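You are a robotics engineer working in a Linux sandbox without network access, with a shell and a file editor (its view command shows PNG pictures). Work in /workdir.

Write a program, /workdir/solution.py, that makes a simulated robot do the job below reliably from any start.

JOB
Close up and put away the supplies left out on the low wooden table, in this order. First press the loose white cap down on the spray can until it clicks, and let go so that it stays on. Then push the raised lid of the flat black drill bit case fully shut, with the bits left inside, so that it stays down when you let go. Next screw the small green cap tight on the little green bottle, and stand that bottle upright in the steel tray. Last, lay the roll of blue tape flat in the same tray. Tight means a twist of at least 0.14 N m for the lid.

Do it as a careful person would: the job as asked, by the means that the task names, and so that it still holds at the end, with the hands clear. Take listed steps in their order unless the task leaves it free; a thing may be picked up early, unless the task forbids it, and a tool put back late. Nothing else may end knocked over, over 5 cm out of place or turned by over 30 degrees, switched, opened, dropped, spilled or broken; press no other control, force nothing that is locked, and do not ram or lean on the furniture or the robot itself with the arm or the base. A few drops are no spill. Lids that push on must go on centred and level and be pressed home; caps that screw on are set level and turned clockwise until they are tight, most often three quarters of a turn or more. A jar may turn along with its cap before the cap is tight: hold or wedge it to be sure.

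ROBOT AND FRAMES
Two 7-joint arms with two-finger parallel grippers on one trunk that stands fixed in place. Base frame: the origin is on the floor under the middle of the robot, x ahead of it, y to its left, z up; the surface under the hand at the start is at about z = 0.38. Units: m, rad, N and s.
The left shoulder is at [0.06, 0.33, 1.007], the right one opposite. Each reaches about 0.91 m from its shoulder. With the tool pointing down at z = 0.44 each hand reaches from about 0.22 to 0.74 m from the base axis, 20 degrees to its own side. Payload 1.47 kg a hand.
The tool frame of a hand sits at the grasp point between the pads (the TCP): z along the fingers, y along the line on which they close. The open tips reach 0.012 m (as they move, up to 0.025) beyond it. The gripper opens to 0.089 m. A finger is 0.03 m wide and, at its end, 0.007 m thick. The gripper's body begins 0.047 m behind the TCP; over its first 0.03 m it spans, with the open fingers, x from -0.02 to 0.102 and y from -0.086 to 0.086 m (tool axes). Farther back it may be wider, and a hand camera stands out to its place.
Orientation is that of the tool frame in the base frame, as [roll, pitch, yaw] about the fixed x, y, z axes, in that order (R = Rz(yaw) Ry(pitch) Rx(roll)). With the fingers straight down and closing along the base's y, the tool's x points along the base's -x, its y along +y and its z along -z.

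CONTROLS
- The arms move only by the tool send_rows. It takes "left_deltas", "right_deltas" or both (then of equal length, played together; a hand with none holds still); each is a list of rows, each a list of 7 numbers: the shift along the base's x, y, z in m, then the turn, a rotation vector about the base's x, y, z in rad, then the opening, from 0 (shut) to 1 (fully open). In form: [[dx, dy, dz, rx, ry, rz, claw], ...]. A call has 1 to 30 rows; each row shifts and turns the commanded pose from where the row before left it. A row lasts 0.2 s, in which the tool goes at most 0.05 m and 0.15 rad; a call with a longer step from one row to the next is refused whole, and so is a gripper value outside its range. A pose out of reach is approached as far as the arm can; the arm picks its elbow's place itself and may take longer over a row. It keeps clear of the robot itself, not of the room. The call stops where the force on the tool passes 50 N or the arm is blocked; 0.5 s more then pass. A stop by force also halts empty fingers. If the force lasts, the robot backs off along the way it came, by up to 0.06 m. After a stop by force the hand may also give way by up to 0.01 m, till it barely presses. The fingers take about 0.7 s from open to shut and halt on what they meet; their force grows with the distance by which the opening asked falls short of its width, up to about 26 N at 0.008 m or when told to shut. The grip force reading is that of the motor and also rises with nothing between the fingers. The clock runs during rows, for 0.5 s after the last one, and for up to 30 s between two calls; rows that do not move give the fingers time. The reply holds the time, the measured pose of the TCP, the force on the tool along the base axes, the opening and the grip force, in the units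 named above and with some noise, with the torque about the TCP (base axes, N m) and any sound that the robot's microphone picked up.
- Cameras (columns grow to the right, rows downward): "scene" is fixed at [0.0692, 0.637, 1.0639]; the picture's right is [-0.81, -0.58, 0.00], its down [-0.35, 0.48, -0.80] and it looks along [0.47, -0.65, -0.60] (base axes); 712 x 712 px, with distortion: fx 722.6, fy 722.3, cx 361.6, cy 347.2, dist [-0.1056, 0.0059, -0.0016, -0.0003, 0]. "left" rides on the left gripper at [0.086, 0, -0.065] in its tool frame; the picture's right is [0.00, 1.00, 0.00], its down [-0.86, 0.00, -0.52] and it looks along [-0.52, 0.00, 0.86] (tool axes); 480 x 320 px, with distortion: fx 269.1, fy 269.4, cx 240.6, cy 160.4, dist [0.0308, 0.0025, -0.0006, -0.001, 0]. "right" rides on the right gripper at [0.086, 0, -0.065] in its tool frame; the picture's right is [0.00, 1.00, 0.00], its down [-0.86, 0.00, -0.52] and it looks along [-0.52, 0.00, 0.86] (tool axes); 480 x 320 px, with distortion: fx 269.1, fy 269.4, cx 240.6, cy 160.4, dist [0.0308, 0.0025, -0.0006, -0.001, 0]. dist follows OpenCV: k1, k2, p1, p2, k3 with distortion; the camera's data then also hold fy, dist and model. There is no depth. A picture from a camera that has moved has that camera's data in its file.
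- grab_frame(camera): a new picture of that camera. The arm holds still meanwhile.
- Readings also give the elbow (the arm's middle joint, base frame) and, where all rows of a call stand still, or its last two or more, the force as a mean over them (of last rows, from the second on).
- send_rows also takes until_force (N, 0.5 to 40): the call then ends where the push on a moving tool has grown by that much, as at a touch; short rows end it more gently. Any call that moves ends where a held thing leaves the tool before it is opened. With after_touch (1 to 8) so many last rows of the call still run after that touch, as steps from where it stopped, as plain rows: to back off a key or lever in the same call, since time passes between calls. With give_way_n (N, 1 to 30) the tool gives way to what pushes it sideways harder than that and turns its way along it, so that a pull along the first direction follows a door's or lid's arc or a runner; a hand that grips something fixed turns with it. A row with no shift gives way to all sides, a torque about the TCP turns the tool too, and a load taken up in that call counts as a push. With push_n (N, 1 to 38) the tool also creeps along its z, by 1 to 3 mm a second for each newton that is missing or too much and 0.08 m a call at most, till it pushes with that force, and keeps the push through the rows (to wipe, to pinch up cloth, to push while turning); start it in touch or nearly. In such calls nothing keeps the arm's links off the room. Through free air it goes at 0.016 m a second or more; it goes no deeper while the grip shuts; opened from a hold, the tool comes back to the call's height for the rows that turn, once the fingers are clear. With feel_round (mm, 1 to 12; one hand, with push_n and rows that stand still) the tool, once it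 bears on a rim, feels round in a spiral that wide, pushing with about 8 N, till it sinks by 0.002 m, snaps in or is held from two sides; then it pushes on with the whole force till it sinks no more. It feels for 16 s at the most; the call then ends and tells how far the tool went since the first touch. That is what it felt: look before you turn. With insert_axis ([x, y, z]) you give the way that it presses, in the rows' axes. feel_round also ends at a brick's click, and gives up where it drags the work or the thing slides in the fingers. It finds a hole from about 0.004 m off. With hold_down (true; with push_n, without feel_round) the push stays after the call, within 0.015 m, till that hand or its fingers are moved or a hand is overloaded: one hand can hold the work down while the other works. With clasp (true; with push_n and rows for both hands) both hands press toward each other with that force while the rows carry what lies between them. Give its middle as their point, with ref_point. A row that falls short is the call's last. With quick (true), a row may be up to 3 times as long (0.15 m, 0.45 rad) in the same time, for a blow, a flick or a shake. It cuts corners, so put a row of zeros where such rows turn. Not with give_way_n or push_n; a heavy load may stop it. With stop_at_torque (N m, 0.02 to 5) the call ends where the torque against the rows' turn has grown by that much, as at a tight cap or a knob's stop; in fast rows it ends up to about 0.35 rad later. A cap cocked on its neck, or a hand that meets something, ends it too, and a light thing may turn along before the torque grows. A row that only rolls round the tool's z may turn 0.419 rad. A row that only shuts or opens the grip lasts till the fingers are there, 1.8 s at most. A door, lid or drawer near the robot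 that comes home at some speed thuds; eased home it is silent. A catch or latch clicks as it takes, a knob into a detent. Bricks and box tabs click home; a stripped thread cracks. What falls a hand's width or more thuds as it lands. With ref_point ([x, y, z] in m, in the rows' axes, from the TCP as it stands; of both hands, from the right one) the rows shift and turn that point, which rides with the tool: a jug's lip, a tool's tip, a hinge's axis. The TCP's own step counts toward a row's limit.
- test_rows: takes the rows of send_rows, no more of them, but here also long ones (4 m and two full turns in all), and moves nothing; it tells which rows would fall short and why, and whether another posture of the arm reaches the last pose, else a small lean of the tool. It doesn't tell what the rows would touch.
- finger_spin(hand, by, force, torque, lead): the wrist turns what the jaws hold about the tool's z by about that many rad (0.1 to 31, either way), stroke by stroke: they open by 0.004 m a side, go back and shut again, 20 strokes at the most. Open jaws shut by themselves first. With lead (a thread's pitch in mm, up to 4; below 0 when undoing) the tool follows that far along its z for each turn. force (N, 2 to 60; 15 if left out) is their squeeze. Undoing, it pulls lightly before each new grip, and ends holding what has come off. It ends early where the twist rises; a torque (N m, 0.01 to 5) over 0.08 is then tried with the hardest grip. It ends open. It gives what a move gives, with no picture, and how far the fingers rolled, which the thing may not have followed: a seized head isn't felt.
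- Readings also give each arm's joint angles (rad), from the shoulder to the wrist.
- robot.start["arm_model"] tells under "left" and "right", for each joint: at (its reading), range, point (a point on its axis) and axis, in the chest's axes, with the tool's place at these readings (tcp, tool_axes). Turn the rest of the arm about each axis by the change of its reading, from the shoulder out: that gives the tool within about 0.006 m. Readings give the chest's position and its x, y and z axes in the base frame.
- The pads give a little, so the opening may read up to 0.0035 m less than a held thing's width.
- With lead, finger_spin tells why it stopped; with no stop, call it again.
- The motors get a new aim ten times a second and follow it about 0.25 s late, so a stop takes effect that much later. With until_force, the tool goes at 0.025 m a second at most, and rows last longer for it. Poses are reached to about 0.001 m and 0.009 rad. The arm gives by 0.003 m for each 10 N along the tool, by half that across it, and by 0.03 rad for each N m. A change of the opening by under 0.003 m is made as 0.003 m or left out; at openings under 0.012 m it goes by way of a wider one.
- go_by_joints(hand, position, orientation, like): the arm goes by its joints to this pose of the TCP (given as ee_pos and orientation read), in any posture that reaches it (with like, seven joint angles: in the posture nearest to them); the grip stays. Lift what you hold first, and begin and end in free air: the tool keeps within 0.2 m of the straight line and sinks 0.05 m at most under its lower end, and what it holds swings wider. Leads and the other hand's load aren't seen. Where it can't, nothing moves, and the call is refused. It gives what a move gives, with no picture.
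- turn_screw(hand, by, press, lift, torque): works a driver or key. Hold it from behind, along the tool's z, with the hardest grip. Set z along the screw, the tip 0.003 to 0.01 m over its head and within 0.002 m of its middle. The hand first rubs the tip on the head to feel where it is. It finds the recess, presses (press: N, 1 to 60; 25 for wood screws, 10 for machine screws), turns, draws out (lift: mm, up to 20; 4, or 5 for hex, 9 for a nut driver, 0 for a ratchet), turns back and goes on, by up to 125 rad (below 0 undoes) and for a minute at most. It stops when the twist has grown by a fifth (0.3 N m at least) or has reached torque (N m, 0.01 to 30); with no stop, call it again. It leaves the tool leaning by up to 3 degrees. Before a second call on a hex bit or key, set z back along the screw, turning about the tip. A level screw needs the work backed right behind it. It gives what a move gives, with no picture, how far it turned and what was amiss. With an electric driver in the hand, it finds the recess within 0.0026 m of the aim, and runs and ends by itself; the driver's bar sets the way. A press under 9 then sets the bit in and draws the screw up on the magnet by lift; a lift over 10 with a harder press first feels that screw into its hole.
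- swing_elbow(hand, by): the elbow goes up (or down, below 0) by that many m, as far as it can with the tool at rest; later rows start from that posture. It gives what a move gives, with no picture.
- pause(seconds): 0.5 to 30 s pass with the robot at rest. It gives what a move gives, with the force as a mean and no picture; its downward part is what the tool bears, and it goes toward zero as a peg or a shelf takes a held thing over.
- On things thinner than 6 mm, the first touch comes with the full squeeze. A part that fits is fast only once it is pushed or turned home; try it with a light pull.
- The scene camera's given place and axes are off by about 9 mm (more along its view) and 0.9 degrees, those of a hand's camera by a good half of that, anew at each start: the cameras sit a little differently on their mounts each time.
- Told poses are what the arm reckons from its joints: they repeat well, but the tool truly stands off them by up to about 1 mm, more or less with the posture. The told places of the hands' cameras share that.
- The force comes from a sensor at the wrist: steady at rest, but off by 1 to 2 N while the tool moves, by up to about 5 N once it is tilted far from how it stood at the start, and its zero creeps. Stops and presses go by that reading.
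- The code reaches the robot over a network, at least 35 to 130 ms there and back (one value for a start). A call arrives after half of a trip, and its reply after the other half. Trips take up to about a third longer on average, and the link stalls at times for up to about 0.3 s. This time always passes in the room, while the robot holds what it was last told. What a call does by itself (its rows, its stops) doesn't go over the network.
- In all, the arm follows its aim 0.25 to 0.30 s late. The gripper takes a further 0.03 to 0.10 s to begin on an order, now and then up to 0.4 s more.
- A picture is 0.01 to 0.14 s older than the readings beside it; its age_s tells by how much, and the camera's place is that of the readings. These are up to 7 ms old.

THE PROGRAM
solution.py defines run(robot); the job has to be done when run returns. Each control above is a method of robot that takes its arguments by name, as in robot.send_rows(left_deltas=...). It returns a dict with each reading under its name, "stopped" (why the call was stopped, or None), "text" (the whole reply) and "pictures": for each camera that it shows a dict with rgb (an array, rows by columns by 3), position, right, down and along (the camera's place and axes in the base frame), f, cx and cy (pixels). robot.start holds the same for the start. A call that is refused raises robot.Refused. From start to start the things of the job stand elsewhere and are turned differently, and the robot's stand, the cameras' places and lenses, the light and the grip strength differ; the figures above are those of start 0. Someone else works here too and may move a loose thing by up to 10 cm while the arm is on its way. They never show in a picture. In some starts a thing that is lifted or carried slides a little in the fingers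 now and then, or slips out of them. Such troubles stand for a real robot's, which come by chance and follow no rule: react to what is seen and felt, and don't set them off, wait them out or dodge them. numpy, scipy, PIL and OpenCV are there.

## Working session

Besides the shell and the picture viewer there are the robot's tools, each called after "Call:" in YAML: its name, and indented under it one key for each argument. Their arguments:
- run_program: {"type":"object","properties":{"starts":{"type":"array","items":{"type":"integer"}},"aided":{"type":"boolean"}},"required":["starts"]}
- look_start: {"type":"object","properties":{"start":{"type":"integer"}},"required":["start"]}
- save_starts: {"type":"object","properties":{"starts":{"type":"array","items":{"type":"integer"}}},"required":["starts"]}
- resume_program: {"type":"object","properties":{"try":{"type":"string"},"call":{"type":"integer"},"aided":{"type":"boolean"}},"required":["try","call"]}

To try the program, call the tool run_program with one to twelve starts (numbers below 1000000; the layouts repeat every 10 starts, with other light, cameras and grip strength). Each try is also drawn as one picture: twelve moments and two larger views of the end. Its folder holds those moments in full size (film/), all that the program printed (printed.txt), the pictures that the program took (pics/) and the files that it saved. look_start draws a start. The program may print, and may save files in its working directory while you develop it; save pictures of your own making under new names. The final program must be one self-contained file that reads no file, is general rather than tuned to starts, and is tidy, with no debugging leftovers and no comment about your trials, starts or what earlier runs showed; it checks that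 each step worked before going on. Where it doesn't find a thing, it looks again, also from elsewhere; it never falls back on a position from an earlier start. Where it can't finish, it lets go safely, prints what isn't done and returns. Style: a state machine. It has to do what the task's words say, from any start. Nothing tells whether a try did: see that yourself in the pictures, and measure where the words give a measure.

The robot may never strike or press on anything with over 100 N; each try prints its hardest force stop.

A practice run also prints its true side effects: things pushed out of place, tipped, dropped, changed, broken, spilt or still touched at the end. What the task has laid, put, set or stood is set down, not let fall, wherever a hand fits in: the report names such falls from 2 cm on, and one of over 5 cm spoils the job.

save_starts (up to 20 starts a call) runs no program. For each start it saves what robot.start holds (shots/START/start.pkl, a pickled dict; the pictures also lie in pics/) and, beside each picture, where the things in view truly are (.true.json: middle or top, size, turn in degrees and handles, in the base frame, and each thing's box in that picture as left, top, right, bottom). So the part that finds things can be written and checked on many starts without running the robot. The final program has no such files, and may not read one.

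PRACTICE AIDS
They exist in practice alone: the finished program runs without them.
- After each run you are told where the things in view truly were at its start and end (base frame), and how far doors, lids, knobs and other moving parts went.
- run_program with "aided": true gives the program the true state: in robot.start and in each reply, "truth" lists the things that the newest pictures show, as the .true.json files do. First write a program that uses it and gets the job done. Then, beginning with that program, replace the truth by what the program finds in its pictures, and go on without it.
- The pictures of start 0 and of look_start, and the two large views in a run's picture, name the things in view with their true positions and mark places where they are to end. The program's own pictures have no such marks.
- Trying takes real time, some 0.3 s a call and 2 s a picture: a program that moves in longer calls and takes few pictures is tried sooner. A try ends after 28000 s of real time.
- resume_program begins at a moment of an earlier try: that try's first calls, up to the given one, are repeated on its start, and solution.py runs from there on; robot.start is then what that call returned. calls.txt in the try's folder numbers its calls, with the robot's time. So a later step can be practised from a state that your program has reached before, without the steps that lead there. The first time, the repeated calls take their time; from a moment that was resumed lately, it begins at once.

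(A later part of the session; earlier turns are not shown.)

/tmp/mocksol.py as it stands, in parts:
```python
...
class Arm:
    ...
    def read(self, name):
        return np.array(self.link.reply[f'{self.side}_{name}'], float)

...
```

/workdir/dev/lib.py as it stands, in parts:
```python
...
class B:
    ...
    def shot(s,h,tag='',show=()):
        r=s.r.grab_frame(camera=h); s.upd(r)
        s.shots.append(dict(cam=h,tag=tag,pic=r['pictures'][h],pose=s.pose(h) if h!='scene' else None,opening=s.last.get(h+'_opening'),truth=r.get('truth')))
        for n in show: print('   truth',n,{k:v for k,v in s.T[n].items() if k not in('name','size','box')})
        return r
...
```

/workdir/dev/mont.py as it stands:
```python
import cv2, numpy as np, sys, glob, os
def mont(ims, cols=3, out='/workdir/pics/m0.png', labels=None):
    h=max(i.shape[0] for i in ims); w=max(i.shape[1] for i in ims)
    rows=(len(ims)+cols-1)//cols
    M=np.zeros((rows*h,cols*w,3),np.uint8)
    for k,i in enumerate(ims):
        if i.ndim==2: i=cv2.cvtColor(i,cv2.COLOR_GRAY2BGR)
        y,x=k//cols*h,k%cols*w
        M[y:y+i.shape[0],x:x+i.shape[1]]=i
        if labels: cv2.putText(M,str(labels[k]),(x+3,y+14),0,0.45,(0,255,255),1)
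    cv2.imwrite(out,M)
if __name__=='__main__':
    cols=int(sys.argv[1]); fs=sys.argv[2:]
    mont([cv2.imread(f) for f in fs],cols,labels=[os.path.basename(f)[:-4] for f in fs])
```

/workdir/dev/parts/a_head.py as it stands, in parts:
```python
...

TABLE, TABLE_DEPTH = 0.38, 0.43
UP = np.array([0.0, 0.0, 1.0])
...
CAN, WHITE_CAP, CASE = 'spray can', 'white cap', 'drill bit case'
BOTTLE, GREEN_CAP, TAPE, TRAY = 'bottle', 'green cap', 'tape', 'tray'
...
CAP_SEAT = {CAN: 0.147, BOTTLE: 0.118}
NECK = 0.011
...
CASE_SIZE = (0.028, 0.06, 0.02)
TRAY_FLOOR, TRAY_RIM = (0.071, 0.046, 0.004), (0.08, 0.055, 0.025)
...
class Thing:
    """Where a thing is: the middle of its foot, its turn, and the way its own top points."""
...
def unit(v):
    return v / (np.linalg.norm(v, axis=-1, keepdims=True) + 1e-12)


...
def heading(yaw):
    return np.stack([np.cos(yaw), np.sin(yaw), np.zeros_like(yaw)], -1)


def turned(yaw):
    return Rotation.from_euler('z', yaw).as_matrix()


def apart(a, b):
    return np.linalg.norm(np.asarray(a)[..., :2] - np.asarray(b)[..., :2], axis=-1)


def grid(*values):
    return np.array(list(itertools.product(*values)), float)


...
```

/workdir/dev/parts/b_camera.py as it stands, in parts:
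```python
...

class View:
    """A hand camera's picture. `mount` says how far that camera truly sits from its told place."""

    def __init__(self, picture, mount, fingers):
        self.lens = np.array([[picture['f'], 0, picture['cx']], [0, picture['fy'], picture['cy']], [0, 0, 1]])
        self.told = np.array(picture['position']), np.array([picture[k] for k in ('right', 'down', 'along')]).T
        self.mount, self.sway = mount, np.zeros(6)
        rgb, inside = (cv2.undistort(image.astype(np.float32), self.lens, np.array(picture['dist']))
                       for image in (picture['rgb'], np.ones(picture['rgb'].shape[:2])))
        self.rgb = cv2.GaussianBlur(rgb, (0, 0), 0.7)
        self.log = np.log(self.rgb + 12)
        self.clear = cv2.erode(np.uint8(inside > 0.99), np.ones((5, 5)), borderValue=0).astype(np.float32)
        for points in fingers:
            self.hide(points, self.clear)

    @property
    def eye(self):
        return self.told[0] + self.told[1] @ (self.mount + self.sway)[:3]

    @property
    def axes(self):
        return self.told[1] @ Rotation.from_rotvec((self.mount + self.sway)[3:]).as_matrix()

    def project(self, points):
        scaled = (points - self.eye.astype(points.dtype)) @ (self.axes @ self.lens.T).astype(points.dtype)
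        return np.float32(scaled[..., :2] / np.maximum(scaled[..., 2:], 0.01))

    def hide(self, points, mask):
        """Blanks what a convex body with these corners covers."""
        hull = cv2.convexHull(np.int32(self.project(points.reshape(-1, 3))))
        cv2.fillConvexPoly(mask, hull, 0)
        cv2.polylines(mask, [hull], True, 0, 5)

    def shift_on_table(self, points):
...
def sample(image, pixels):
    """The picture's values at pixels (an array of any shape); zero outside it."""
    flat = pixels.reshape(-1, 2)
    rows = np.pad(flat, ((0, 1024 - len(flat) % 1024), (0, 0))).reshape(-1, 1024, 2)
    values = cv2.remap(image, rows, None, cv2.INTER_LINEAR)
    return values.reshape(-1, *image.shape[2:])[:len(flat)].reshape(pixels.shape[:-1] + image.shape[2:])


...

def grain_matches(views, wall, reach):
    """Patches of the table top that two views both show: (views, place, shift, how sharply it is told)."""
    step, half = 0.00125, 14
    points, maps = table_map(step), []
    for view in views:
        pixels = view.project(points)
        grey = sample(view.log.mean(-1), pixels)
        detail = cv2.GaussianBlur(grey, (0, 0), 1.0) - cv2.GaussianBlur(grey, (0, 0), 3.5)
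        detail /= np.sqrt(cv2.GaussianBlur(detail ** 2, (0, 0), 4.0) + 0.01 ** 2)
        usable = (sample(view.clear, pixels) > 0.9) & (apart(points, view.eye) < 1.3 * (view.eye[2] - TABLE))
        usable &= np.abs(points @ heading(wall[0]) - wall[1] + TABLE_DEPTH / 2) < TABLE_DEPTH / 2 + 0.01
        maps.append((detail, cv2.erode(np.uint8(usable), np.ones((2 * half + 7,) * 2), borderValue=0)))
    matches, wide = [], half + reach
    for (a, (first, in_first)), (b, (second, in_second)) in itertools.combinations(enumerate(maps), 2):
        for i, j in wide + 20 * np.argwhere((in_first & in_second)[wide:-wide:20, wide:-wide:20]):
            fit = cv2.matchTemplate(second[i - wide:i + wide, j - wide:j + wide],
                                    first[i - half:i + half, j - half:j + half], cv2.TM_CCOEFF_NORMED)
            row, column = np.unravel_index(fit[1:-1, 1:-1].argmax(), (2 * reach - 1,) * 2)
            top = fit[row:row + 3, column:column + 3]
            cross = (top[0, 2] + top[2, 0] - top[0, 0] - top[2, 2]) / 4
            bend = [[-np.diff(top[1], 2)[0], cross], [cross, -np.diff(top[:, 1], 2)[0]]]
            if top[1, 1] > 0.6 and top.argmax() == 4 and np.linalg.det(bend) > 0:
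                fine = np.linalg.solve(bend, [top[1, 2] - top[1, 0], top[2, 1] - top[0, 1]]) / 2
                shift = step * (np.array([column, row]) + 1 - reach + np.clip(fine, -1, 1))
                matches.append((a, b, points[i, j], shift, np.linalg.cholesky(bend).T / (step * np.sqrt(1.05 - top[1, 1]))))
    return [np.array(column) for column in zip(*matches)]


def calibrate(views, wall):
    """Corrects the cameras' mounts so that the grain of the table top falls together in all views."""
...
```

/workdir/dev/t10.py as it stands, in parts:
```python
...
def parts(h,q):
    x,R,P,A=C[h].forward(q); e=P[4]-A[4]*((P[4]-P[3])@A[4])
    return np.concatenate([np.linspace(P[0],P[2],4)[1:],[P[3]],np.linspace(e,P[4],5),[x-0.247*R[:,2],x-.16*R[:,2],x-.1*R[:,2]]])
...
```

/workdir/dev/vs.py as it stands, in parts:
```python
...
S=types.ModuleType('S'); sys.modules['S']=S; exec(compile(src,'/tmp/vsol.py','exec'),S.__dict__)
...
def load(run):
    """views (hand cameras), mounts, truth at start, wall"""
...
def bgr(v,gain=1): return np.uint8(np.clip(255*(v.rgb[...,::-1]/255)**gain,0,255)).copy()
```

Call:
run_program:
  starts: [0,1,2,3,4,5,6,7,8,9,10,11]
  aided: true

```text
start 0: the program ran to its end; ended at 45 s after 35 calls; force stops 0; side effects: none; picture: runs/022_start0/film.png
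truly, at the start (base frame, m): spray can middle [0.383, -0.396, 0.469], turned 67.0 degrees; drill bit case lid middle [0.545, 0.01, 0.428], turned to 100.0 degrees (shut 0.0, open 120.0); empty oil bottle middle [0.7, 0.169, 0.444], turned -156.0 degrees; bolt dish top [0.311, 0.009, 0.384], turned -5.0 degrees; insulating tape middle [0.409, 0.137, 0.389], turned -175.0 degrees; lid middle [0.28, -0.17, 0.406], turned -90.0 degrees; lid middle [0.57, 0.25, 0.388], turned -90.0 degrees; parts tray middle [0.311, 0.009, 0.392], turned -5.0 degrees; job sheet middle [0.556, 0.136, 0.381], its own corners [[0.511, 0.214, 0.38], [0.466, 0.119, 0.381], [0.6, 0.057, 0.38], [0.645, 0.152, 0.38]], 100% lying open
truly, at the end (base frame, m): spray can middle [0.383, -0.396, 0.469], turned 67.0 degrees; drill bit case lid middle [0.545, 0.01, 0.428], turned to 100.0 degrees (shut 0.0, open 120.0); empty oil bottle middle [0.7, 0.169, 0.444], turned -156.0 degrees; bolt dish top [0.311, 0.009, 0.384], turned -5.0 degrees; insulating tape middle [0.409, 0.137, 0.389], turned -175.0 degrees; lid middle [0.28, -0.17, 0.406], turned -90.0 degrees
truly, parts that move: drill bit case lid turns from 0 (shut) to 120 (open) degrees: 100 at the start, 100 to 100 on the way, 100 at the end

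start 1: the program ran to its end; ended at 41 s after 34 calls; force stops 0; side effects: none; picture: runs/022_start1/film.png
truly, at the start (base frame, m): spray can middle [0.518, -0.203, 0.469], turned -45.0 degrees; drill bit case lid middle [0.545, 0.01, 0.428], turned to 100.0 degrees (shut 0.0, open 120.0); empty oil bottle middle [0.678, -0.028, 0.444], turned 129.0 degrees; bolt dish top [0.311, -0.003, 0.384], turned 83.0 degrees; insulating tape middle [0.43, 0.12, 0.389], turned -90.0 degrees; lid middle [0.57, 0.25, 0.388], turned -90.0 degrees; job sheet middle [0.556, 0.135, 0.381], its own corners [[0.511, 0.214, 0.38], [0.466, 0.119, 0.381], [0.6, 0.057, 0.38], [0.645, 0.152, 0.38]], 100% lying open; lid middle [0.28, -0.17, 0.406], turned -90.0 degrees; drill bit case middle [0.51, 0.01, 0.39], turned -90.0 degrees; drill bit middle [0.524, 0.01, 0.387], turned -90.0 degrees; drill bit middle [0.51, 0.015, 0.387], turned -90.0 degrees; drill bit middle [0.496, 0.02, 0.387], turned -90.0 degrees; parts tray middle [0.311, -0.003, 0.392], turned 83.0 degrees; box bolt middle [0.265, -0.038, 0.39], turned 48.0 degrees
truly, at the end (base frame, m): spray can middle [0.518, -0.203, 0.469], turned -45.0 degrees; drill bit case lid middle [0.545, 0.01, 0.428], turned to 100.0 degrees (shut 0.0, open 120.0); empty oil bottle middle [0.678, -0.028, 0.444], turned 129.0 degrees; bolt dish top [0.311, -0.003, 0.384], turned 83.0 degrees; insulating tape middle [0.43, 0.12, 0.389], turned -90.0 degrees; lid middle [0.28, -0.17, 0.406], turned -90.0 degrees; lid middle [0.57, 0.25, 0.388], turned -90.0 degrees
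truly, parts that move: drill bit case lid turns from 0 (shut) to 120 (open) degrees: 100 at the start, 100 to 100 on the way, 100 at the end

start 2: the program ran to its end; ended at 39 s after 34 calls; force stops 0; side effects: none; picture: runs/022_start2/film.png
truly, at the start (base frame, m): spray can middle [0.37, -0.26, 0.469], turned -153.0 degrees; drill bit case lid middle [0.595, 0.06, 0.428], turned to 100.0 degrees (shut 0.0, open 120.0); empty oil bottle middle [0.72, 0.187, 0.444], turned -28.0 degrees; bolt dish top [0.405, 0.012, 0.384], turned -177.0 degrees; insulating tape middle [0.432, 0.17, 0.389], turned 88.0 degrees; lid middle [0.33, -0.12, 0.406], turned -90.0 degrees; box bolt middle [0.447, -0.027, 0.39], turned 147.0 degrees; lid middle [0.62, 0.3, 0.388], turned -90.0 degrees; box bolt middle [0.397, -0.03, 0.39], turned 148.0 degrees; job sheet middle [0.606, 0.185, 0.381], its own corners [[0.561, 0.264, 0.38], [0.516, 0.169, 0.381], [0.651, 0.107, 0.38], [0.695, 0.202, 0.38]], 100% lying open; drill bit middle [0.546, 0.07, 0.387], turned -90.0 degrees; parts tray middle [0.405, 0.012, 0.392], turned -177.0 degrees; drill bit middle [0.56, 0.065, 0.387], turned -90.0 degrees; drill bit middle [0.574, 0.06, 0.387], turned -90.0 degrees; drill bit case middle [0.56, 0.06, 0.39], turned -90.0 degrees
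truly, at the end (base frame, m): spray can middle [0.37, -0.26, 0.469], turned -153.0 degrees; drill bit case lid middle [0.595, 0.06, 0.428], turned to 100.0 degrees (shut 0.0, open 120.0); empty oil bottle middle [0.72, 0.187, 0.444], turned -28.0 degrees; bolt dish top [0.405, 0.012, 0.384], turned -177.0 degrees; insulating tape middle [0.432, 0.17, 0.389], turned 88.0 degrees; lid middle [0.33, -0.12, 0.406], turned -90.0 degrees
truly, parts that move: drill bit case lid turns from 0 (shut) to 120 (open) degrees: 100 at the start, 100 to 100 on the way, 100 at the end

start 3: the program ran to its end; ended at 38 s after 32 calls; force stops 0; side effects: none; picture: runs/022_start3/film.png
truly, at the start (base frame, m): spray can middle [0.337, -0.251, 0.469], turned 43.0 degrees; drill bit case lid middle [0.545, 0.11, 0.428], turned to 100.0 degrees (shut 0.0, open 120.0); empty oil bottle middle [0.709, 0.258, 0.444], turned 143.0 degrees; bolt dish top [0.417, -0.084, 0.384], turned -74.0 degrees; insulating tape middle [0.43, 0.22, 0.389], turned -90.0 degrees; box bolt middle [0.459, -0.082, 0.39], turned -109.0 degrees; parts tray middle [0.417, -0.084, 0.392], turned -74.0 degrees; box bolt middle [0.445, -0.034, 0.39], turned -109.0 degrees; drill bit middle [0.496, 0.12, 0.387], turned -90.0 degrees; lid middle [0.28, -0.07, 0.406], turned -90.0 degrees; drill bit middle [0.51, 0.115, 0.387], turned -90.0 degrees; drill bit case middle [0.51, 0.11, 0.39], turned -90.0 degrees; drill bit middle [0.524, 0.11, 0.387], turned -90.0 degrees; job sheet middle [0.556, 0.235, 0.381], its own corners [[0.511, 0.314, 0.38], [0.466, 0.219, 0.381], [0.601, 0.157, 0.38], [0.645, 0.252, 0.38]], 100% lying open; lid middle [0.57, 0.35, 0.388], turned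 -90.0 degrees
truly, at the end (base frame, m): spray can middle [0.337, -0.251, 0.469], turned 43.0 degrees; drill bit case lid middle [0.545, 0.11, 0.428], turned to 100.0 degrees (shut 0.0, open 120.0); empty oil bottle middle [0.709, 0.258, 0.444], turned 143.0 degrees; bolt dish top [0.417, -0.084, 0.384], turned -74.0 degrees; insulating tape middle [0.43, 0.22, 0.389], turned -90.0 degrees; lid middle [0.28, -0.07, 0.406], turned -90.0 degrees; parts tray middle [0.417, -0.084, 0.392], turned -74.0 degrees; box bolt middle [0.459, -0.082, 0.39], turned -109.0 degrees; drill bit middle [0.496, 0.12, 0.387], turned -90.0 degrees; job sheet middle [0.556, 0.235, 0.381], its own corners [[0.511, 0.314, 0.38], [0.466, 0.219, 0.381], [0.601, 0.157, 0.38], [0.645, 0.252, 0.38]], 100% lying open; lid middle [0.57, 0.35, 0.388], turned -90.0 degrees; drill bit middle [0.51, 0.115, 0.387], turned -90.0 degrees; box bolt middle [0.445, -0.034, 0.39], turned -109.0 degrees; drill bit case middle [0.51, 0.11, 0.39], turned -90.0 degrees; drill bit middle [0.524, 0.11, 0.387], turned -90.0 degrees
truly, parts that move: drill bit case lid turns from 0 (shut) to 120 (open) degrees: 100 at the start, 100 to 100 on the way, 100 at the end

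start 4: the program ran to its end; ended at 38 s after 32 calls; force stops 0; side effects: none; picture: runs/022_start4/film.png
truly, at the start (base frame, m): spray can middle [0.568, -0.135, 0.469], turned -37.0 degrees; drill bit case lid middle [0.545, 0.06, 0.428], turned to 100.0 degrees (shut 0.0, open 120.0); empty oil bottle middle [0.656, 0.106, 0.444], turned -82.0 degrees; bolt dish top [0.346, 0.022, 0.384], turned -79.0 degrees; insulating tape middle [0.43, 0.17, 0.389], turned -90.0 degrees; lid middle [0.28, -0.12, 0.406], turned -90.0 degrees; box bolt middle [0.388, 0.021, 0.39], turned -114.0 degrees; parts tray middle [0.346, 0.022, 0.392], turned -79.0 degrees; lid middle [0.57, 0.3, 0.388], turned -90.0 degrees; box bolt middle [0.379, 0.07, 0.39], turned -114.0 degrees; job sheet middle [0.556, 0.185, 0.381], its own corners [[0.511, 0.264, 0.38], [0.466, 0.169, 0.381], [0.601, 0.107, 0.38], [0.645, 0.202, 0.38]], 100% lying open; drill bit case middle [0.51, 0.06, 0.39], turned -90.0 degrees; drill bit middle [0.524, 0.06, 0.387], turned -90.0 degrees; drill bit middle [0.51, 0.065, 0.387], turned -90.0 degrees; drill bit middle [0.496, 0.07, 0.387], turned -90.0 degrees
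truly, at the end (base frame, m): spray can middle [0.568, -0.135, 0.469], turned -37.0 degrees; drill bit case lid middle [0.545, 0.06, 0.428], turned to 100.0 degrees (shut 0.0, open 120.0); empty oil bottle middle [0.656, 0.106, 0.444], turned -82.0 degrees; bolt dish top [0.346, 0.022, 0.384], turned -79.0 degrees; insulating tape middle [0.43, 0.17, 0.389], turned -90.0 degrees; lid middle [0.28, -0.12, 0.406], turned -90.0 degrees; lid middle [0.57, 0.3, 0.388], turned -90.0 degrees
truly, parts that move: drill bit case lid turns from 0 (shut) to 120 (open) degrees: 100 at the start, 100 to 100 on the way, 100 at the end

start 5: the program ran to its end; ended at 39 s after 34 calls; force stops 0; side effects: none; picture: runs/022_start5/film.png
truly, at the start (base frame, m): spray can middle [0.597, -0.023, 0.469], turned -78.0 degrees; drill bit case lid middle [0.545, 0.06, 0.428], turned to 100.0 degrees (shut 0.0, open 120.0); empty oil bottle middle [0.656, 0.16, 0.444], turned 107.0 degrees; bolt dish top [0.356, 0.036, 0.384], turned 92.0 degrees; insulating tape middle [0.43, 0.17, 0.389], turned -90.0 degrees; lid middle [0.28, -0.12, 0.406], turned -90.0 degrees; box bolt middle [0.317, -0.006, 0.39], turned 57.0 degrees; parts tray middle [0.356, 0.036, 0.392], turned 92.0 degrees; lid middle [0.57, 0.3, 0.388], turned -90.0 degrees; drill bit case middle [0.51, 0.06, 0.39], turned -90.0 degrees; drill bit middle [0.524, 0.06, 0.387], turned -90.0 degrees; drill bit middle [0.51, 0.065, 0.387], turned -90.0 degrees; job sheet middle [0.556, 0.185, 0.381], its own corners [[0.511, 0.264, 0.38], [0.466, 0.169, 0.381], [0.601, 0.107, 0.38], [0.645, 0.202, 0.38]], 100% lying open; box bolt middle [0.314, 0.044, 0.39], turned 57.0 degrees;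 drill bit middle [0.496, 0.07, 0.387], turned -90.0 degrees
truly, at the end (base frame, m): spray can middle [0.597, -0.023, 0.469], turned -78.0 degrees; drill bit case lid middle [0.545, 0.06, 0.428], turned to 100.0 degrees (shut 0.0, open 120.0); empty oil bottle middle [0.656, 0.16, 0.444], turned 107.0 degrees; bolt dish top [0.356, 0.036, 0.384], turned 92.0 degrees; insulating tape middle [0.43, 0.17, 0.389], turned -90.0 degrees; lid middle [0.28, -0.12, 0.406], turned -90.0 degrees; lid middle [0.57, 0.3, 0.388], turned -90.0 degrees
truly, parts that move: drill bit case lid turns from 0 (shut) to 120 (open) degrees: 100 at the start, 100 to 100 on the way, 100 at the end

start 6: the program ran to its end; ended at 40 s after 32 calls; force stops 0; side effects: none; picture: runs/022_start6/film.png
truly, at the start (base frame, m): spray can middle [0.498, -0.139, 0.469], turned 89.0 degrees; drill bit case lid middle [0.545, 0.01, 0.428], turned to 100.0 degrees (shut 0.0, open 120.0); empty oil bottle middle [0.685, 0.08, 0.444], turned 95.0 degrees; bolt dish top [0.29, -0.02, 0.384], turned -91.0 degrees; insulating tape middle [0.419, 0.006, 0.389], turned -74.0 degrees; lid middle [0.28, -0.17, 0.406], turned -90.0 degrees; box bolt middle [0.331, -0.03, 0.39], turned -126.0 degrees; lid middle [0.57, 0.25, 0.388], turned -90.0 degrees; drill bit case middle [0.51, 0.01, 0.39], turned -90.0 degrees; box bolt middle [0.332, 0.02, 0.39], turned -126.0 degrees; drill bit middle [0.524, 0.01, 0.387], turned -90.0 degrees; drill bit middle [0.51, 0.015, 0.387], turned -90.0 degrees; parts tray middle [0.29, -0.02, 0.392], turned -91.0 degrees; drill bit middle [0.496, 0.02, 0.387], turned -90.0 degrees; job sheet middle [0.556, 0.135, 0.381], its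 own corners [[0.511, 0.214, 0.38], [0.466, 0.119, 0.381], [0.6, 0.057, 0.38], [0.645, 0.152, 0.38]], 100% lying open
truly, at the end (base frame, m): spray can middle [0.498, -0.139, 0.469], turned 89.0 degrees; drill bit case lid middle [0.545, 0.01, 0.428], turned to 100.0 degrees (shut 0.0, open 120.0); empty oil bottle middle [0.685, 0.08, 0.444], turned 95.0 degrees; bolt dish top [0.29, -0.02, 0.384], turned -91.0 degrees; insulating tape middle [0.419, 0.006, 0.389], turned -74.0 degrees; lid middle [0.28, -0.17, 0.406], turned -90.0 degrees; lid middle [0.57, 0.25, 0.388], turned -90.0 degrees
truly, parts that move: drill bit case lid turns from 0 (shut) to 120 (open) degrees: 100 at the start, 100 to 100 on the way, 100 at the end

start 7: the program ran to its end; ended at 42 s after 34 calls; force stops 0; side effects: none; picture: runs/022_start7/film.png
truly, at the start (base frame, m): spray can middle [0.46, -0.164, 0.469], turned -158.0 degrees; drill bit case lid middle [0.545, 0.11, 0.428], turned to 100.0 degrees (shut 0.0, open 120.0); empty oil bottle middle [0.726, 0.166, 0.444], turned -2.0 degrees; bolt dish top [0.374, 0.085, 0.384], turned 81.0 degrees; insulating tape middle [0.43, 0.22, 0.389], turned -90.0 degrees; lid middle [0.28, -0.07, 0.406], turned -90.0 degrees; lid middle [0.57, 0.35, 0.388], turned -90.0 degrees; job sheet middle [0.556, 0.235, 0.381], its own corners [[0.511, 0.314, 0.38], [0.466, 0.219, 0.381], [0.601, 0.157, 0.38], [0.645, 0.252, 0.38]], 100% lying open; box bolt middle [0.327, 0.051, 0.39], turned 46.0 degrees; parts tray middle [0.374, 0.085, 0.392], turned 81.0 degrees; drill bit middle [0.496, 0.12, 0.387], turned -90.0 degrees; drill bit middle [0.51, 0.115, 0.387], turned -90.0 degrees; drill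 bit middle [0.524, 0.11, 0.387], turned -90.0 degrees; drill bit case middle [0.51, 0.11, 0.39], turned -90.0 degrees; box bolt middle [0.335, 0.101, 0.39], turned 46.0 degrees
truly, at the end (base frame, m): spray can middle [0.46, -0.164, 0.469], turned -158.0 degrees; drill bit case lid middle [0.545, 0.11, 0.428], turned to 100.0 degrees (shut 0.0, open 120.0); empty oil bottle middle [0.726, 0.166, 0.444], turned -2.0 degrees; bolt dish top [0.374, 0.085, 0.384], turned 81.0 degrees; insulating tape middle [0.43, 0.22, 0.389], turned -90.0 degrees; lid middle [0.28, -0.07, 0.406], turned -90.0 degrees; lid middle [0.57, 0.35, 0.388], turned -90.0 degrees
truly, parts that move: drill bit case lid turns from 0 (shut) to 120 (open) degrees: 100 at the start, 100 to 100 on the way, 100 at the end

start 8: the program ran to its end; ended at 44 s after 33 calls; force stops 0; side effects: none; picture: runs/022_start8/film.png
truly, at the start (base frame, m): spray can middle [0.598, -0.285, 0.469], turned -28.0 degrees; drill bit case lid middle [0.545, -0.19, 0.428], turned to 100.0 degrees (shut 0.0, open 120.0); empty oil bottle middle [0.726, -0.116, 0.444], turned 1.0 degrees; bolt dish top [0.361, -0.234, 0.384], turned 147.0 degrees; insulating tape middle [0.395, -0.079, 0.389], turned -22.0 degrees; lid middle [0.28, -0.37, 0.406], turned -90.0 degrees; box bolt middle [0.372, -0.291, 0.39], turned 112.0 degrees; box bolt middle [0.331, -0.263, 0.39], turned 112.0 degrees; parts tray middle [0.361, -0.234, 0.392], turned 147.0 degrees; lid middle [0.57, 0.05, 0.388], turned -90.0 degrees; job sheet middle [0.556, -0.065, 0.381], its own corners [[0.511, 0.014, 0.38], [0.466, -0.081, 0.381], [0.6, -0.143, 0.38], [0.645, -0.048, 0.38]], 100% lying open
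truly, at the end (base frame, m): spray can middle [0.598, -0.285, 0.469], turned -28.0 degrees; drill bit case lid middle [0.545, -0.19, 0.428], turned to 100.0 degrees (shut 0.0, open 120.0); empty oil bottle middle [0.726, -0.116, 0.444], turned 1.0 degrees; bolt dish top [0.361, -0.234, 0.384], turned 147.0 degrees; insulating tape middle [0.395, -0.079, 0.389], turned -22.0 degrees; lid middle [0.28, -0.37, 0.406], turned -90.0 degrees; box bolt middle [0.372, -0.291, 0.39], turned 112.0 degrees; lid middle [0.57, 0.05, 0.388], turned -90.0 degrees; box bolt middle [0.331, -0.263, 0.39], turned 112.0 degrees
truly, parts that move: drill bit case lid turns from 0 (shut) to 120 (open) degrees: 100 at the start, 100 to 100 on the way, 100 at the end

start 9: the program ran to its end; ended at 40 s after 34 calls; force stops 0; side effects: none; picture: runs/022_start9/film.png
truly, at the start (base frame, m): spray can middle [0.502, -0.241, 0.469], turned 53.0 degrees; drill bit case lid middle [0.545, 0.01, 0.428], turned to 100.0 degrees (shut 0.0, open 120.0); empty oil bottle middle [0.665, 0.084, 0.444], turned -69.0 degrees; bolt dish top [0.299, -0.017, 0.384], turned -21.0 degrees; insulating tape middle [0.43, 0.12, 0.389], turned -90.0 degrees; lid middle [0.57, 0.25, 0.388], turned -90.0 degrees; job sheet middle [0.556, 0.135, 0.381], its own corners [[0.511, 0.214, 0.38], [0.466, 0.119, 0.381], [0.6, 0.057, 0.38], [0.645, 0.152, 0.38]], 100% lying open; lid middle [0.28, -0.17, 0.406], turned -90.0 degrees; drill bit middle [0.51, 0.015, 0.387], turned -90.0 degrees; drill bit middle [0.496, 0.02, 0.387], turned -90.0 degrees; drill bit middle [0.524, 0.01, 0.387], turned -90.0 degrees; drill bit case middle [0.51, 0.01, 0.39], turned -90.0 degrees
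truly, at the end (base frame, m): spray can middle [0.502, -0.241, 0.469], turned 53.0 degrees; drill bit case lid middle [0.545, 0.01, 0.428], turned to 100.0 degrees (shut 0.0, open 120.0); empty oil bottle middle [0.665, 0.084, 0.444], turned -69.0 degrees; bolt dish top [0.299, -0.017, 0.384], turned -21.0 degrees; insulating tape middle [0.43, 0.12, 0.389], turned -90.0 degrees; seat lock hook middle [0.35, 0.64, 0.724], slid to -0.0 (shut 0.0, open 0.012); lid middle [0.28, -0.17, 0.406], turned -90.0 degrees; lid middle [0.57, 0.25, 0.388], turned -90.0 degrees
truly, parts that move: drill bit case lid turns from 0 (shut) to 120 (open) degrees: 100 at the start, 100 to 100 on the way, 100 at the end; seat lock hook slides from 0 (shut) to 12 (open) mm: -0 at the start, -0 to -0 on the way, -0 at the end

start 10: the program ran to its end; ended at 41 s after 34 calls; force stops 0; side effects: none; picture: runs/022_start10/film.png
truly, at the start (base frame, m): spray can middle [0.383, -0.396, 0.469], turned 67.0 degrees; drill bit case lid middle [0.545, 0.01, 0.428], turned to 100.0 degrees (shut 0.0, open 120.0); empty oil bottle middle [0.7, 0.169, 0.444], turned -156.0 degrees; bolt dish top [0.311, 0.009, 0.384], turned -5.0 degrees; insulating tape middle [0.409, 0.137, 0.389], turned -175.0 degrees; lid middle [0.57, 0.25, 0.388], turned -90.0 degrees; job sheet middle [0.556, 0.135, 0.381], its own corners [[0.511, 0.214, 0.38], [0.466, 0.119, 0.381], [0.6, 0.057, 0.38], [0.645, 0.152, 0.38]], 100% lying open
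truly, at the end (base frame, m): spray can middle [0.383, -0.396, 0.469], turned 67.0 degrees; drill bit case lid middle [0.545, 0.01, 0.428], turned to 100.0 degrees (shut 0.0, open 120.0); empty oil bottle middle [0.7, 0.169, 0.444], turned -156.0 degrees; bolt dish top [0.311, 0.009, 0.384], turned -5.0 degrees; insulating tape middle [0.409, 0.137, 0.389], turned -175.0 degrees; seat lock hook middle [0.35, 0.64, 0.724], slid to -0.0 (shut 0.0, open 0.012); lid middle [0.28, -0.17, 0.406], turned -90.0 degrees; lid middle [0.57, 0.25, 0.388], turned -90.0 degrees
truly, parts that move: drill bit case lid turns from 0 (shut) to 120 (open) degrees: 100 at the start, 100 to 100 on the way, 100 at the end; seat lock hook slides from 0 (shut) to 12 (open) mm: -0 at the start, -0 to -0 on the way, -0 at the end

start 11: the program ran to its end; ended at 38 s after 32 calls; force stops 0; side effects: none; picture: runs/022_start11/film.png
truly, at the start (base frame, m): spray can middle [0.518, -0.203, 0.469], turned -45.0 degrees; drill bit case lid middle [0.545, 0.01, 0.428], turned to 100.0 degrees (shut 0.0, open 120.0); empty oil bottle middle [0.678, -0.028, 0.444], turned 129.0 degrees; bolt dish top [0.311, -0.003, 0.384], turned 83.0 degrees; insulating tape middle [0.43, 0.12, 0.389], turned -90.0 degrees; lid middle [0.57, 0.25, 0.388], turned -90.0 degrees; job sheet middle [0.556, 0.135, 0.381], its own corners [[0.511, 0.214, 0.38], [0.466, 0.119, 0.381], [0.6, 0.057, 0.38], [0.645, 0.152, 0.38]], 100% lying open; lid middle [0.28, -0.17, 0.406], turned -90.0 degrees; drill bit middle [0.524, 0.01, 0.387], turned -90.0 degrees; drill bit middle [0.51, 0.015, 0.387], turned -90.0 degrees; drill bit middle [0.496, 0.02, 0.387], turned -90.0 degrees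; drill bit case middle [0.51, 0.01, 0.39], turned -90.0 degrees
truly, at the end (base frame, m): spray can middle [0.518, -0.203, 0.469], turned -45.0 degrees; drill bit case lid middle [0.545, 0.01, 0.428], turned to 100.0 degrees (shut 0.0, open 120.0); empty oil bottle middle [0.678, -0.028, 0.444], turned 129.0 degrees; bolt dish top [0.311, -0.003, 0.384], turned 83.0 degrees; insulating tape middle [0.43, 0.12, 0.389], turned -90.0 degrees; lid middle [0.28, -0.17, 0.406], turned -90.0 degrees; lid middle [0.57, 0.25, 0.388], turned -90.0 degrees
truly, parts that move: drill bit case lid turns from 0 (shut) to 120 (open) degrees: 100 at the start, 100 to 100 on the way, 100 at the end
```

```bash
cd /workdir/dev && python3 - <<'E'
from vs import *
ims=[]
for r in (0,3,8):
    V,M,T,wall=load(f'022_start{r}'); ims+=[cv2.resize(bgr(v),None,fx=.8,fy=.8,interpolation=cv2.INTER_AREA) for v in V]
mont(ims,4)
E
```

```text
(no output)
```

View /workdir/pics/m0.png

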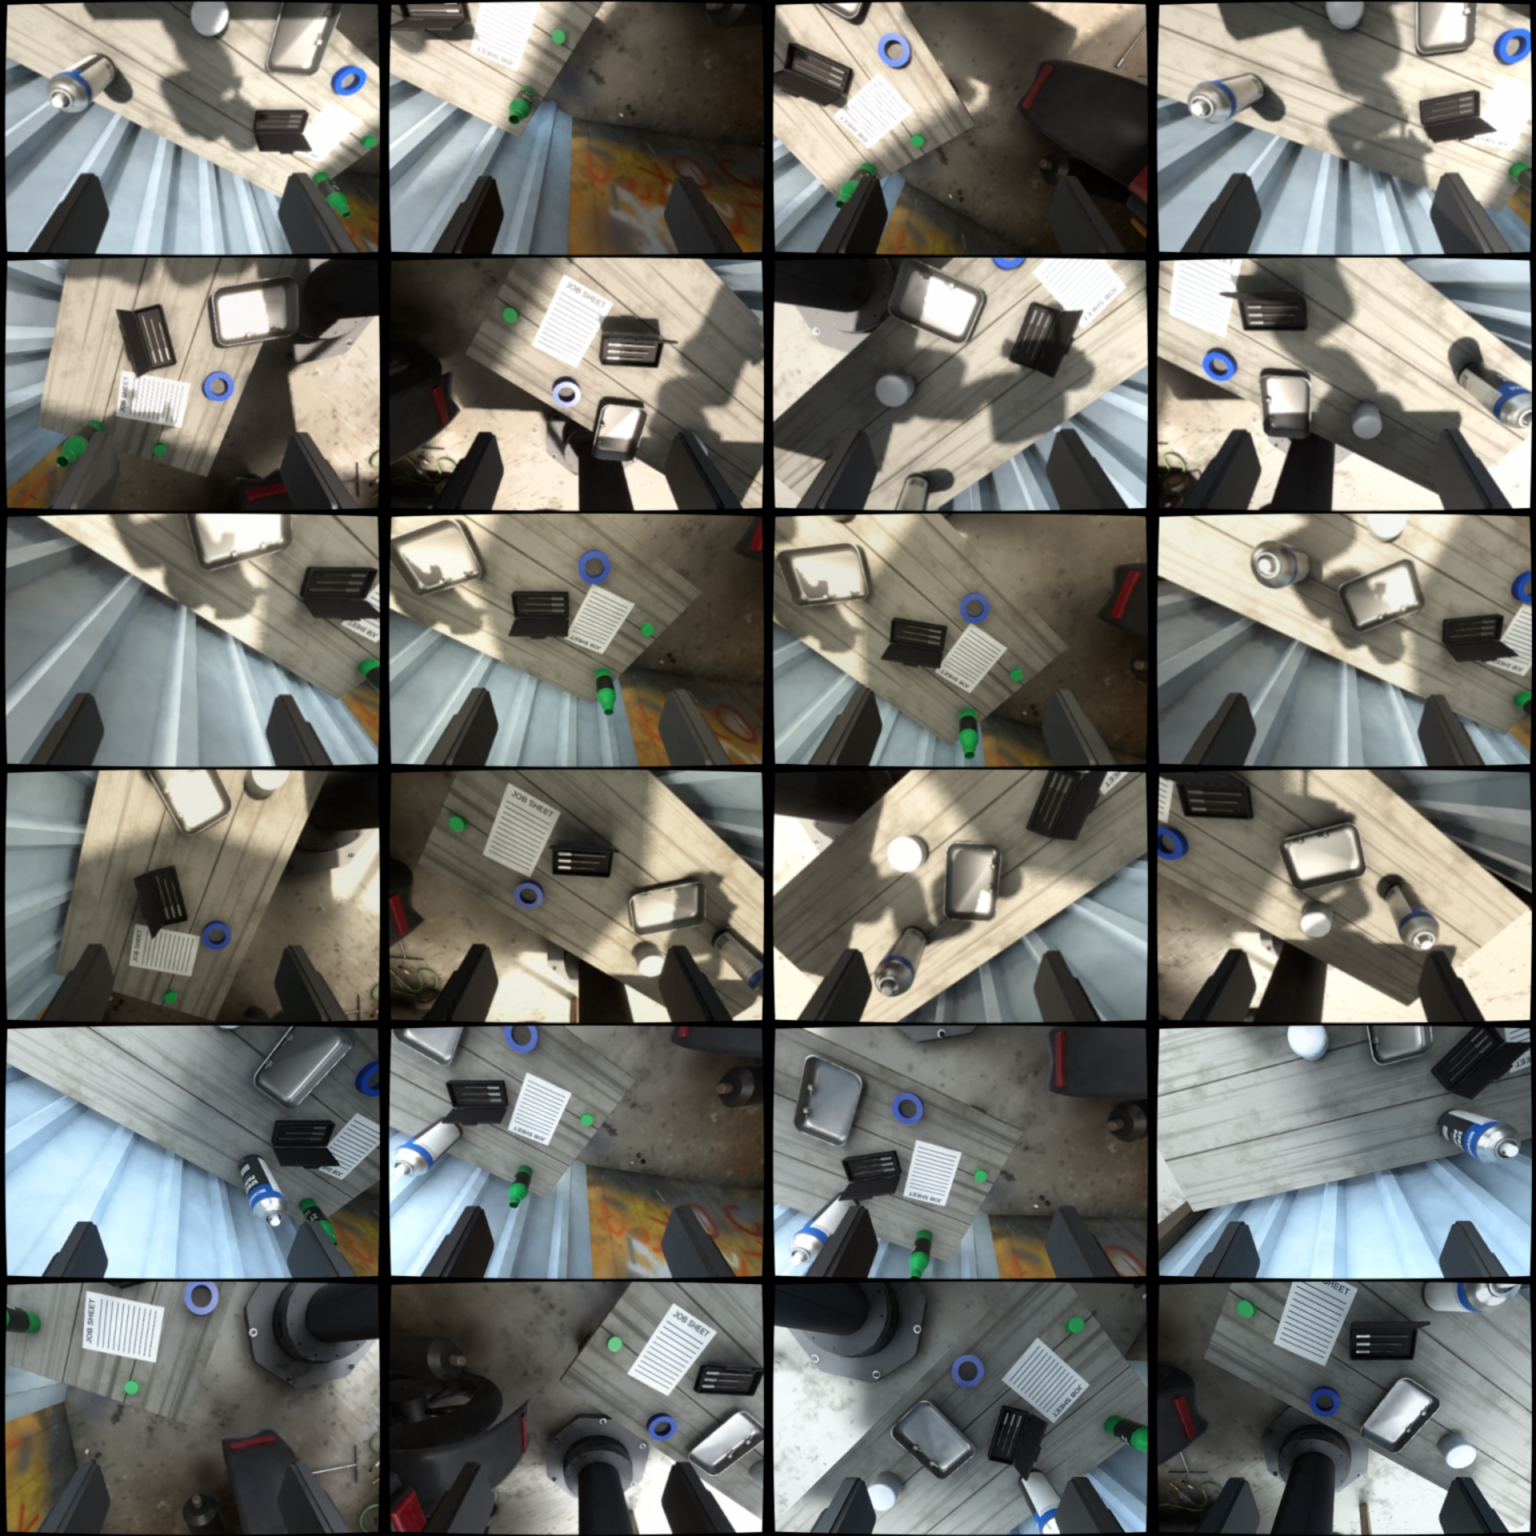

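```bash
cd /workdir/dev && python3 - <<'E'
p='parts/b_camera.py'; s=open(p).read()
def rep(a,b):
    global s
    assert s.count(a)==1,(s.count(a),a)
    s=s.replace(a,b)
a=s.index("class View:"); b=s.index("    @property\n    def eye")
s=s[:a]+'''TINTS = np.float32([[1 / 3, 1 / 3, 1 / 3], [-0.5, 1, -0.5], [-1, 0, 1]])


class View:
    """A hand camera's picture. `mount` says how far that camera truly sits from its told place.

    `tints` holds brightness, greenness and blueness; `cover` holds for each pixel the height
    under which nothing can be seen there.
    """

    def __init__(self, picture, mount, fingers):
        self.lens = np.array([[picture['f'], 0, picture['cx']], [0, picture['fy'], picture['cy']], [0, 0, 1]])
        self.told = np.array(picture['position']), np.array([picture[k] for k in ('right', 'down', 'along')]).T
        self.mount, self.sway = mount, np.zeros(6)
        rgb, inside = (cv2.undistort(image.astype(np.float32), self.lens, np.array(picture['dist']))
                       for image in (picture['rgb'], np.ones(picture['rgb'].shape[:2])))
        self.rgb = rgb  #DEV
        self.tints = np.log(cv2.GaussianBlur(rgb, (0, 0), 0.7) + 12) @ TINTS.T
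        self.clear = cv2.erode(np.float32(inside > 0.99), np.ones((5, 5)), borderValue=0)
        for corners in fingers:
            self.hide(self.clear, corners, 0.0)
        gx, gy = (cv2.Sobel(self.tints, -1, *order, scale=1 / 8) for order in ((1, 0), (0, 1)))
        edges = np.stack([gx * gx - gy * gy, 2 * gx * gy], -1).sum(2) / ((gx * gx + gy * gy).sum(2)[..., None] + EDGE ** 2)
        self.edges = {blur: cv2.GaussianBlur(edges, (0, 0), blur) for blur in (FINE, COARSE)}

'''+s[b:]
s=s.replace("TINTS = np","EDGE, FINE, COARSE = 0.03, 0.7, 2.0\nTINTS = np",1)
rep('''    `tints` holds brightness, greenness and blueness; `cover` holds for each pixel the height
    under which nothing can be seen there.
''','''    `tints` holds brightness, greenness and blueness, `edges` the doubled direction of each edge,
    and `clear` the pixels that the fingers leave free.
''')
rep('''    def hide(self, points, mask):
        """Blanks what a convex body with these corners covers."""
        hull = cv2.convexHull(np.int32(self.project(points.reshape(-1, 3))))
        cv2.fillConvexPoly(mask, hull, 0)
        cv2.polylines(mask, [hull], True, 0, 5)
''','''    def hide(self, mask, corners, value):
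        """Marks what a convex body with these corners covers."""
        hull = cv2.convexHull(np.int32(np.clip(self.project(corners), -5000, 5000)))
        cv2.fillConvexPoly(mask, hull, value)
        cv2.polylines(mask, [hull], True, value, 4)
''')
rep("sample(view.log.mean(-1), pixels)","sample(view.tints, pixels)[..., 0]")
rep('''def grain_matches(''','''def wall_line(views):
    """The heading and the distance of the wall: it looks bluer than the table that stands against it."""
    offsets, best = np.arange(0.35, 0.95, 0.003), (0.0, None)
    for yaw in np.arange(-1.4, 1.4, 0.01):
        points = np.float32(grid(offsets, np.linspace(-0.6, 0.6, 61), [TABLE]) @ turned(yaw).T).reshape(len(offsets), -1, 3)
        fit = 0.0
        for view in views:
            pixels = view.project(points)
            blue, clear = sample(view.tints, pixels)[..., 2], sample(view.clear, pixels)
            step = 2 * (blue[5:-3] - blue[3:-5]) + blue[8:] - blue[:-8]
            fit = fit + np.sum(np.tanh(step / 0.4) * clear[8:] * clear[:-8], 1)
        best = max(best, (fit.max(), (yaw, offsets[fit.argmax() + 4] + WALL_GAP)), key=lambda item: item[0])
    print('    wall', best)  #DEV
    return best[1] if best[0] > 8 * len(views) else None


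def grain_matches(''')
open(p,'w').write(s)
p='parts/a_head.py'; s=open(p).read()
rep("TABLE, TABLE_DEPTH = 0.38, 0.43","TABLE, TABLE_DEPTH, WALL_GAP = 0.38, 0.43, 0.015")
open(p,'w').write(s)
E
cat > v2.py <<'E'
from vs import *
for r in [f'022_start{k}' for k in range(12)]+[f'021_start{k}' for k in (20,21,26,27,28,29)]:
    V,M,T,wall=load(r); t=time.time()
    S.print=lambda *a: print(r,'%.0f'%a[1][0],end=' ')
    w=S.wall_line([V[i] for i in ((0,1,2,3) if '022' in r else (0,1,2,4))])
    print(np.round(w,3),'d %.3f'%((w[1]-wall[1])+ (np.array([.55,0,0])@(S.heading(np.array(wall[0]))-S.heading(np.array(w[0]))))),'%.1fs'%(time.time()-t))
E
python3 v2.py
```

```text
022_start0 72 [-0.57   0.635] d 0.001 1.3s
022_start1 73 [-0.57   0.641] d 0.007 1.3s
022_start2 80 [-0.58   0.653] d 0.007 1.3s
022_start3 71 [-0.56  0.59] d 0.008 1.2s
022_start4 57 [-0.6    0.611] d 0.013 1.3s
022_start5 52 [-0.59   0.614] d 0.013 1.3s
022_start6 68 [-0.56   0.638] d 0.001 1.2s
022_start7 70 [-0.57   0.584] d 0.005 1.1s
022_start8 78 [-0.56   0.752] d 0.006 1.1s
022_start9 75 [-0.56   0.644] d 0.007 1.3s
022_start10 61 [-0.59   0.638] d 0.010 1.3s
022_start11 79 [-0.58   0.635] d 0.004 1.2s
021_start20 74 [-0.6    0.635] d 0.010 1.1s
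021_start21 67 [-0.57   0.635] d 0.001 1.4s
021_start26 66 [-0.57   0.638] d 0.004 1.3s
021_start27 76 [-0.57   0.581] d 0.002 1.2s
021_start28 71 [-0.58   0.752] d 0.012 1.3s
021_start29 65 [-0.6    0.632] d 0.007 1.3s
```

```bash
cd /workdir/dev && sed -i 's/WALL_GAP = 0.38, 0.43, 0.015/WALL_GAP = 0.38, 0.43, 0.01/' parts/a_head.py && cat > parts/b_shapes.py <<'E'


# ---------------------------------------------------------------- shapes

# A paint says how a surface differs from wood in brightness, greenness and blueness.
PLAIN, DARK, LIGHT, GREEN, BLUE = np.float32([[0, 0, 0], [-1, 0, 0], [0.5, 0, 0], [0, 1, 0], [0, 0, 1]])
RING = heading(np.arange(32) * np.pi / 16)


def lathe(paint, *rings):
    return np.concatenate([radius * RING + height * UP for radius, height in rings]), paint


def slab(paint, x, y, corner, *heights):
    rim = corner * RING + np.sign(RING + 0.01 * np.roll(RING, -8, 0)) * [x - corner, y - corner, 0]
    return np.concatenate([rim + height * UP for height in heights]), paint


def can_shape(thing):
    body = [lathe(PLAIN, (0.033, 0.0), (0.033, 0.122)), lathe(BLUE, (0.033, 0.122), (0.033, 0.143))]
    if thing.closed:
        return body + [lathe(PLAIN, (0.033, 0.146), (0.033, 0.195), (0.031, 0.198)), lathe(PLAIN, (0.032, 0.197))]
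    return body + [lathe(PLAIN, (0.033, 0.143), (0.032, 0.148), (0.026, 0.159), (0.013, 0.167)),
                   lathe(PLAIN, (0.013, 0.167)), lathe(PLAIN, (0.007, 0.167), (0.007, 0.179))]


def bottle_shape(thing):
    body = [lathe(GREEN, (0.02, 0.0), (0.022, 0.003), (0.022, 0.025)), lathe(DARK / 2, (0.022, 0.025), (0.022, 0.074)),
            lathe(GREEN, (0.022, 0.074), (0.022, 0.085), (0.012, 0.110))]
    if thing.closed:
        return body + [lathe(GREEN, (0.014, 0.116), (0.014, 0.132)), lathe(GREEN, (0.014, 0.132))]
    return body + [lathe(GREEN, (0.0135, 0.110), (0.0135, 0.112)), lathe(GREEN, (NECK, 0.112), (NECK, 0.128)),
                   lathe(GREEN + DARK, (0.0095, 0.128))]


def case_shape(thing):
    x, y, z = CASE_SIZE
    hinge = np.array([x, 0, z])
    lid = slab(DARK, x, y, 0.002, z, z + 0.006)[0]
    return [slab(DARK, x, y, 0.002, 0.0, z), (hinge + Rotation.from_euler('y', thing.lid).apply(lid - hinge), DARK)]


def tray_shape(_):
    x, y, z = TRAY_RIM
    return [slab(LIGHT, x, y, 0.02, z), slab(DARK / 2, x - 0.004, y - 0.004, 0.016, z)]


SHAPES = {
    CAN: can_shape, BOTTLE: bottle_shape, CASE: case_shape, TRAY: tray_shape,
    TAPE: lambda _: [lathe(BLUE, (0.031, 0.0), (0.031, 0.019)), lathe(BLUE, (0.031, 0.019)), lathe(BLUE, (0.0175, 0.019))],
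    GREEN_CAP: lambda _: [lathe(GREEN, (0.014, 0.0), (0.014, 0.016)), lathe(GREEN, (0.014, 0.016))],
    WHITE_CAP: lambda _: [lathe(PLAIN, (0.033, 0.0), (0.033, 0.048), (0.031, 0.051)), lathe(PLAIN, (0.032, 0.05))],
}


def parts_of(thing):
    """The thing as convex parts (corners, paint) in the base frame, from the bottom up."""
    turn = Rotation.align_vectors(thing.axis, UP)[0].as_matrix() @ turned(thing.yaw)
    return [(thing.at + corners @ turn.T, paint) for corners, paint in SHAPES[thing.name](thing)]


def outline(view, parts, count):
    """About so many points on the edges that these parts show in a view: places, normals and steps in paint."""
    hulls = []
    for corners, _ in parts:
        pixels = view.project(corners)
        order = cv2.convexHull(pixels, returnPoints=False)[:, 0]
        order = np.append(order, order[0])
        sides = np.diff(pixels[order], axis=0)
        way = np.append(0.0, np.cumsum(np.linalg.norm(sides, axis=1)))
        hulls.append((corners[order], pixels[order[:-1]], unit(sides[:, ::-1] * [1, -1]), way))
    spacing, rows = 0.6 * sum(way[-1] for *_, way in hulls) / count + 1e-3, []
    for k, (corners, _, normals, way) in enumerate(hulls):
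        at = np.arange(spacing / 2, way[-1], spacing)
        rows.append(np.column_stack([*(np.interp(at, way, column) for column in corners.T),
                                     normals[np.searchsorted(way, at) - 1], np.full(len(at), k)]))
    rows = np.concatenate(rows)
    points, normals, own = rows[:, :3], rows[:, 3:5], rows[:, 5].astype(int)
    pixels, beyond = view.project(points), np.zeros((len(rows), 3))
    shown = np.ones(len(rows), bool)
    for k, (_, corners, sides, _) in enumerate(hulls):
        on, past = ((p @ sides.T - np.sum(corners * sides, 1)).max(1) for p in (pixels, pixels + 2 * normals))
        shown &= (own >= k) | (on > 0.5)
        beyond[(own != k) & (past < 0)] = parts[k][1]
    steps = np.array([paint for _, paint in parts])[own] - beyond
    return np.float32(points[shown]), np.float32(normals[shown]), np.float32(steps[shown])
E
cat >> vs.py <<'E'
def things_of(T):
    """truth -> Things"""
    out={}
    for n,t in T.items():
        if n not in S.SHAPES: continue
        th=S.Thing(n,np.array([*t['centre'][:2],max(t['foot_top_z'][0],S.TABLE) if n not in(S.TRAY,S.CASE) else S.TABLE]))
        if n==S.TRAY: th.yaw=np.radians(t['yaw'])
        if n==S.CASE: th.yaw=np.radians(t['yaw']+90); th.lid=np.radians(T['drill bit case lid']['now']); th.closed=th.lid<.03
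        out[n]=th
    for a,b in((S.CAN,S.WHITE_CAP),(S.BOTTLE,S.GREEN_CAP)):
        if a in out and b in out and S.apart(out[a].at,out[b].at)<.012 and abs(out[b].at[2]-out[a].at[2]-S.CAP_SEAT[a])<.006: out[a].closed=True; del out[b]
    return out
def job(run,cal=True):
    """calibrated views with cumulative truth things"""
    V,M,T,wall=load(run); f=f'/tmp/cal_{run}.pkl'
    if cal:
        if not os.path.exists(f):
            S.print=lambda *a:None
            S.calibrate([v for v in V if not v.shot.get('load')][:22],wall); pickle.dump(M,open(f,'wb')); del S.print
        for k,m in pickle.load(open(f,'rb')).items(): M[k][:]=m
        for v in V: v.sway=np.zeros(6)
    C=dict(T)
    for v in V: C.update(v.truth); v.things=things_of(C); v.T=dict(C)
    return V,M,T,wall
def crop(v,things,size=300,pad=12,gain=.7,dots=True,centre=None):
    P=np.concatenate([c for c,_ in S.parts_of(things[0])]); px=v.project(P); lo,hi=np.maximum(px.min(0),0),np.minimum(px.max(0),[480,320]); c=(lo+hi)/2; h=max(hi-lo)/2+pad; k=size/2/h
    A=np.float32([[k,0,size/2-k*c[0]],[0,k,size/2-k*c[1]]]); im=cv2.warpAffine(bgr(v,gain),A,(size,size),flags=cv2.INTER_CUBIC)
    for th,col in zip(things,[(0,0,255),(0,255,255),(255,0,255)]*3):
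        if dots:
            for q in v.project(S.outline(v,S.parts_of(th),110)[0]): cv2.circle(im,np.int32((A@[*q,1])*16),14,col,-1,cv2.LINE_AA,4)
    return im
E
python3 - <<'E'
from vs import *
V,M,T,wall=job('021_start26'); print(M)
L=[(6,S.WHITE_CAP),(7,S.WHITE_CAP),(9,S.CAN),(10,S.CAN),(5,S.CAN),(11,S.CASE),(12,S.CASE),(3,S.CASE),(13,S.BOTTLE),(14,S.BOTTLE),(18,S.BOTTLE),(22,S.BOTTLE),(23,S.BOTTLE),(24,S.BOTTLE),(20,S.GREEN_CAP),(28,S.TAPE),(29,S.TAPE),(26,S.TRAY),(32,S.TRAY),(5,S.TRAY)]
mont([crop(V[i],[V[i].things[n]],360) for i,n in L],5)
E
```

```text
{'left': array([-0.0004, -0.0007,  0.0013, -0.0124,  0.001 , -0.0046]), 'right': array([-0.0021, -0.0005, -0.0042,  0.0057,  0.0105, -0.0115])}
```

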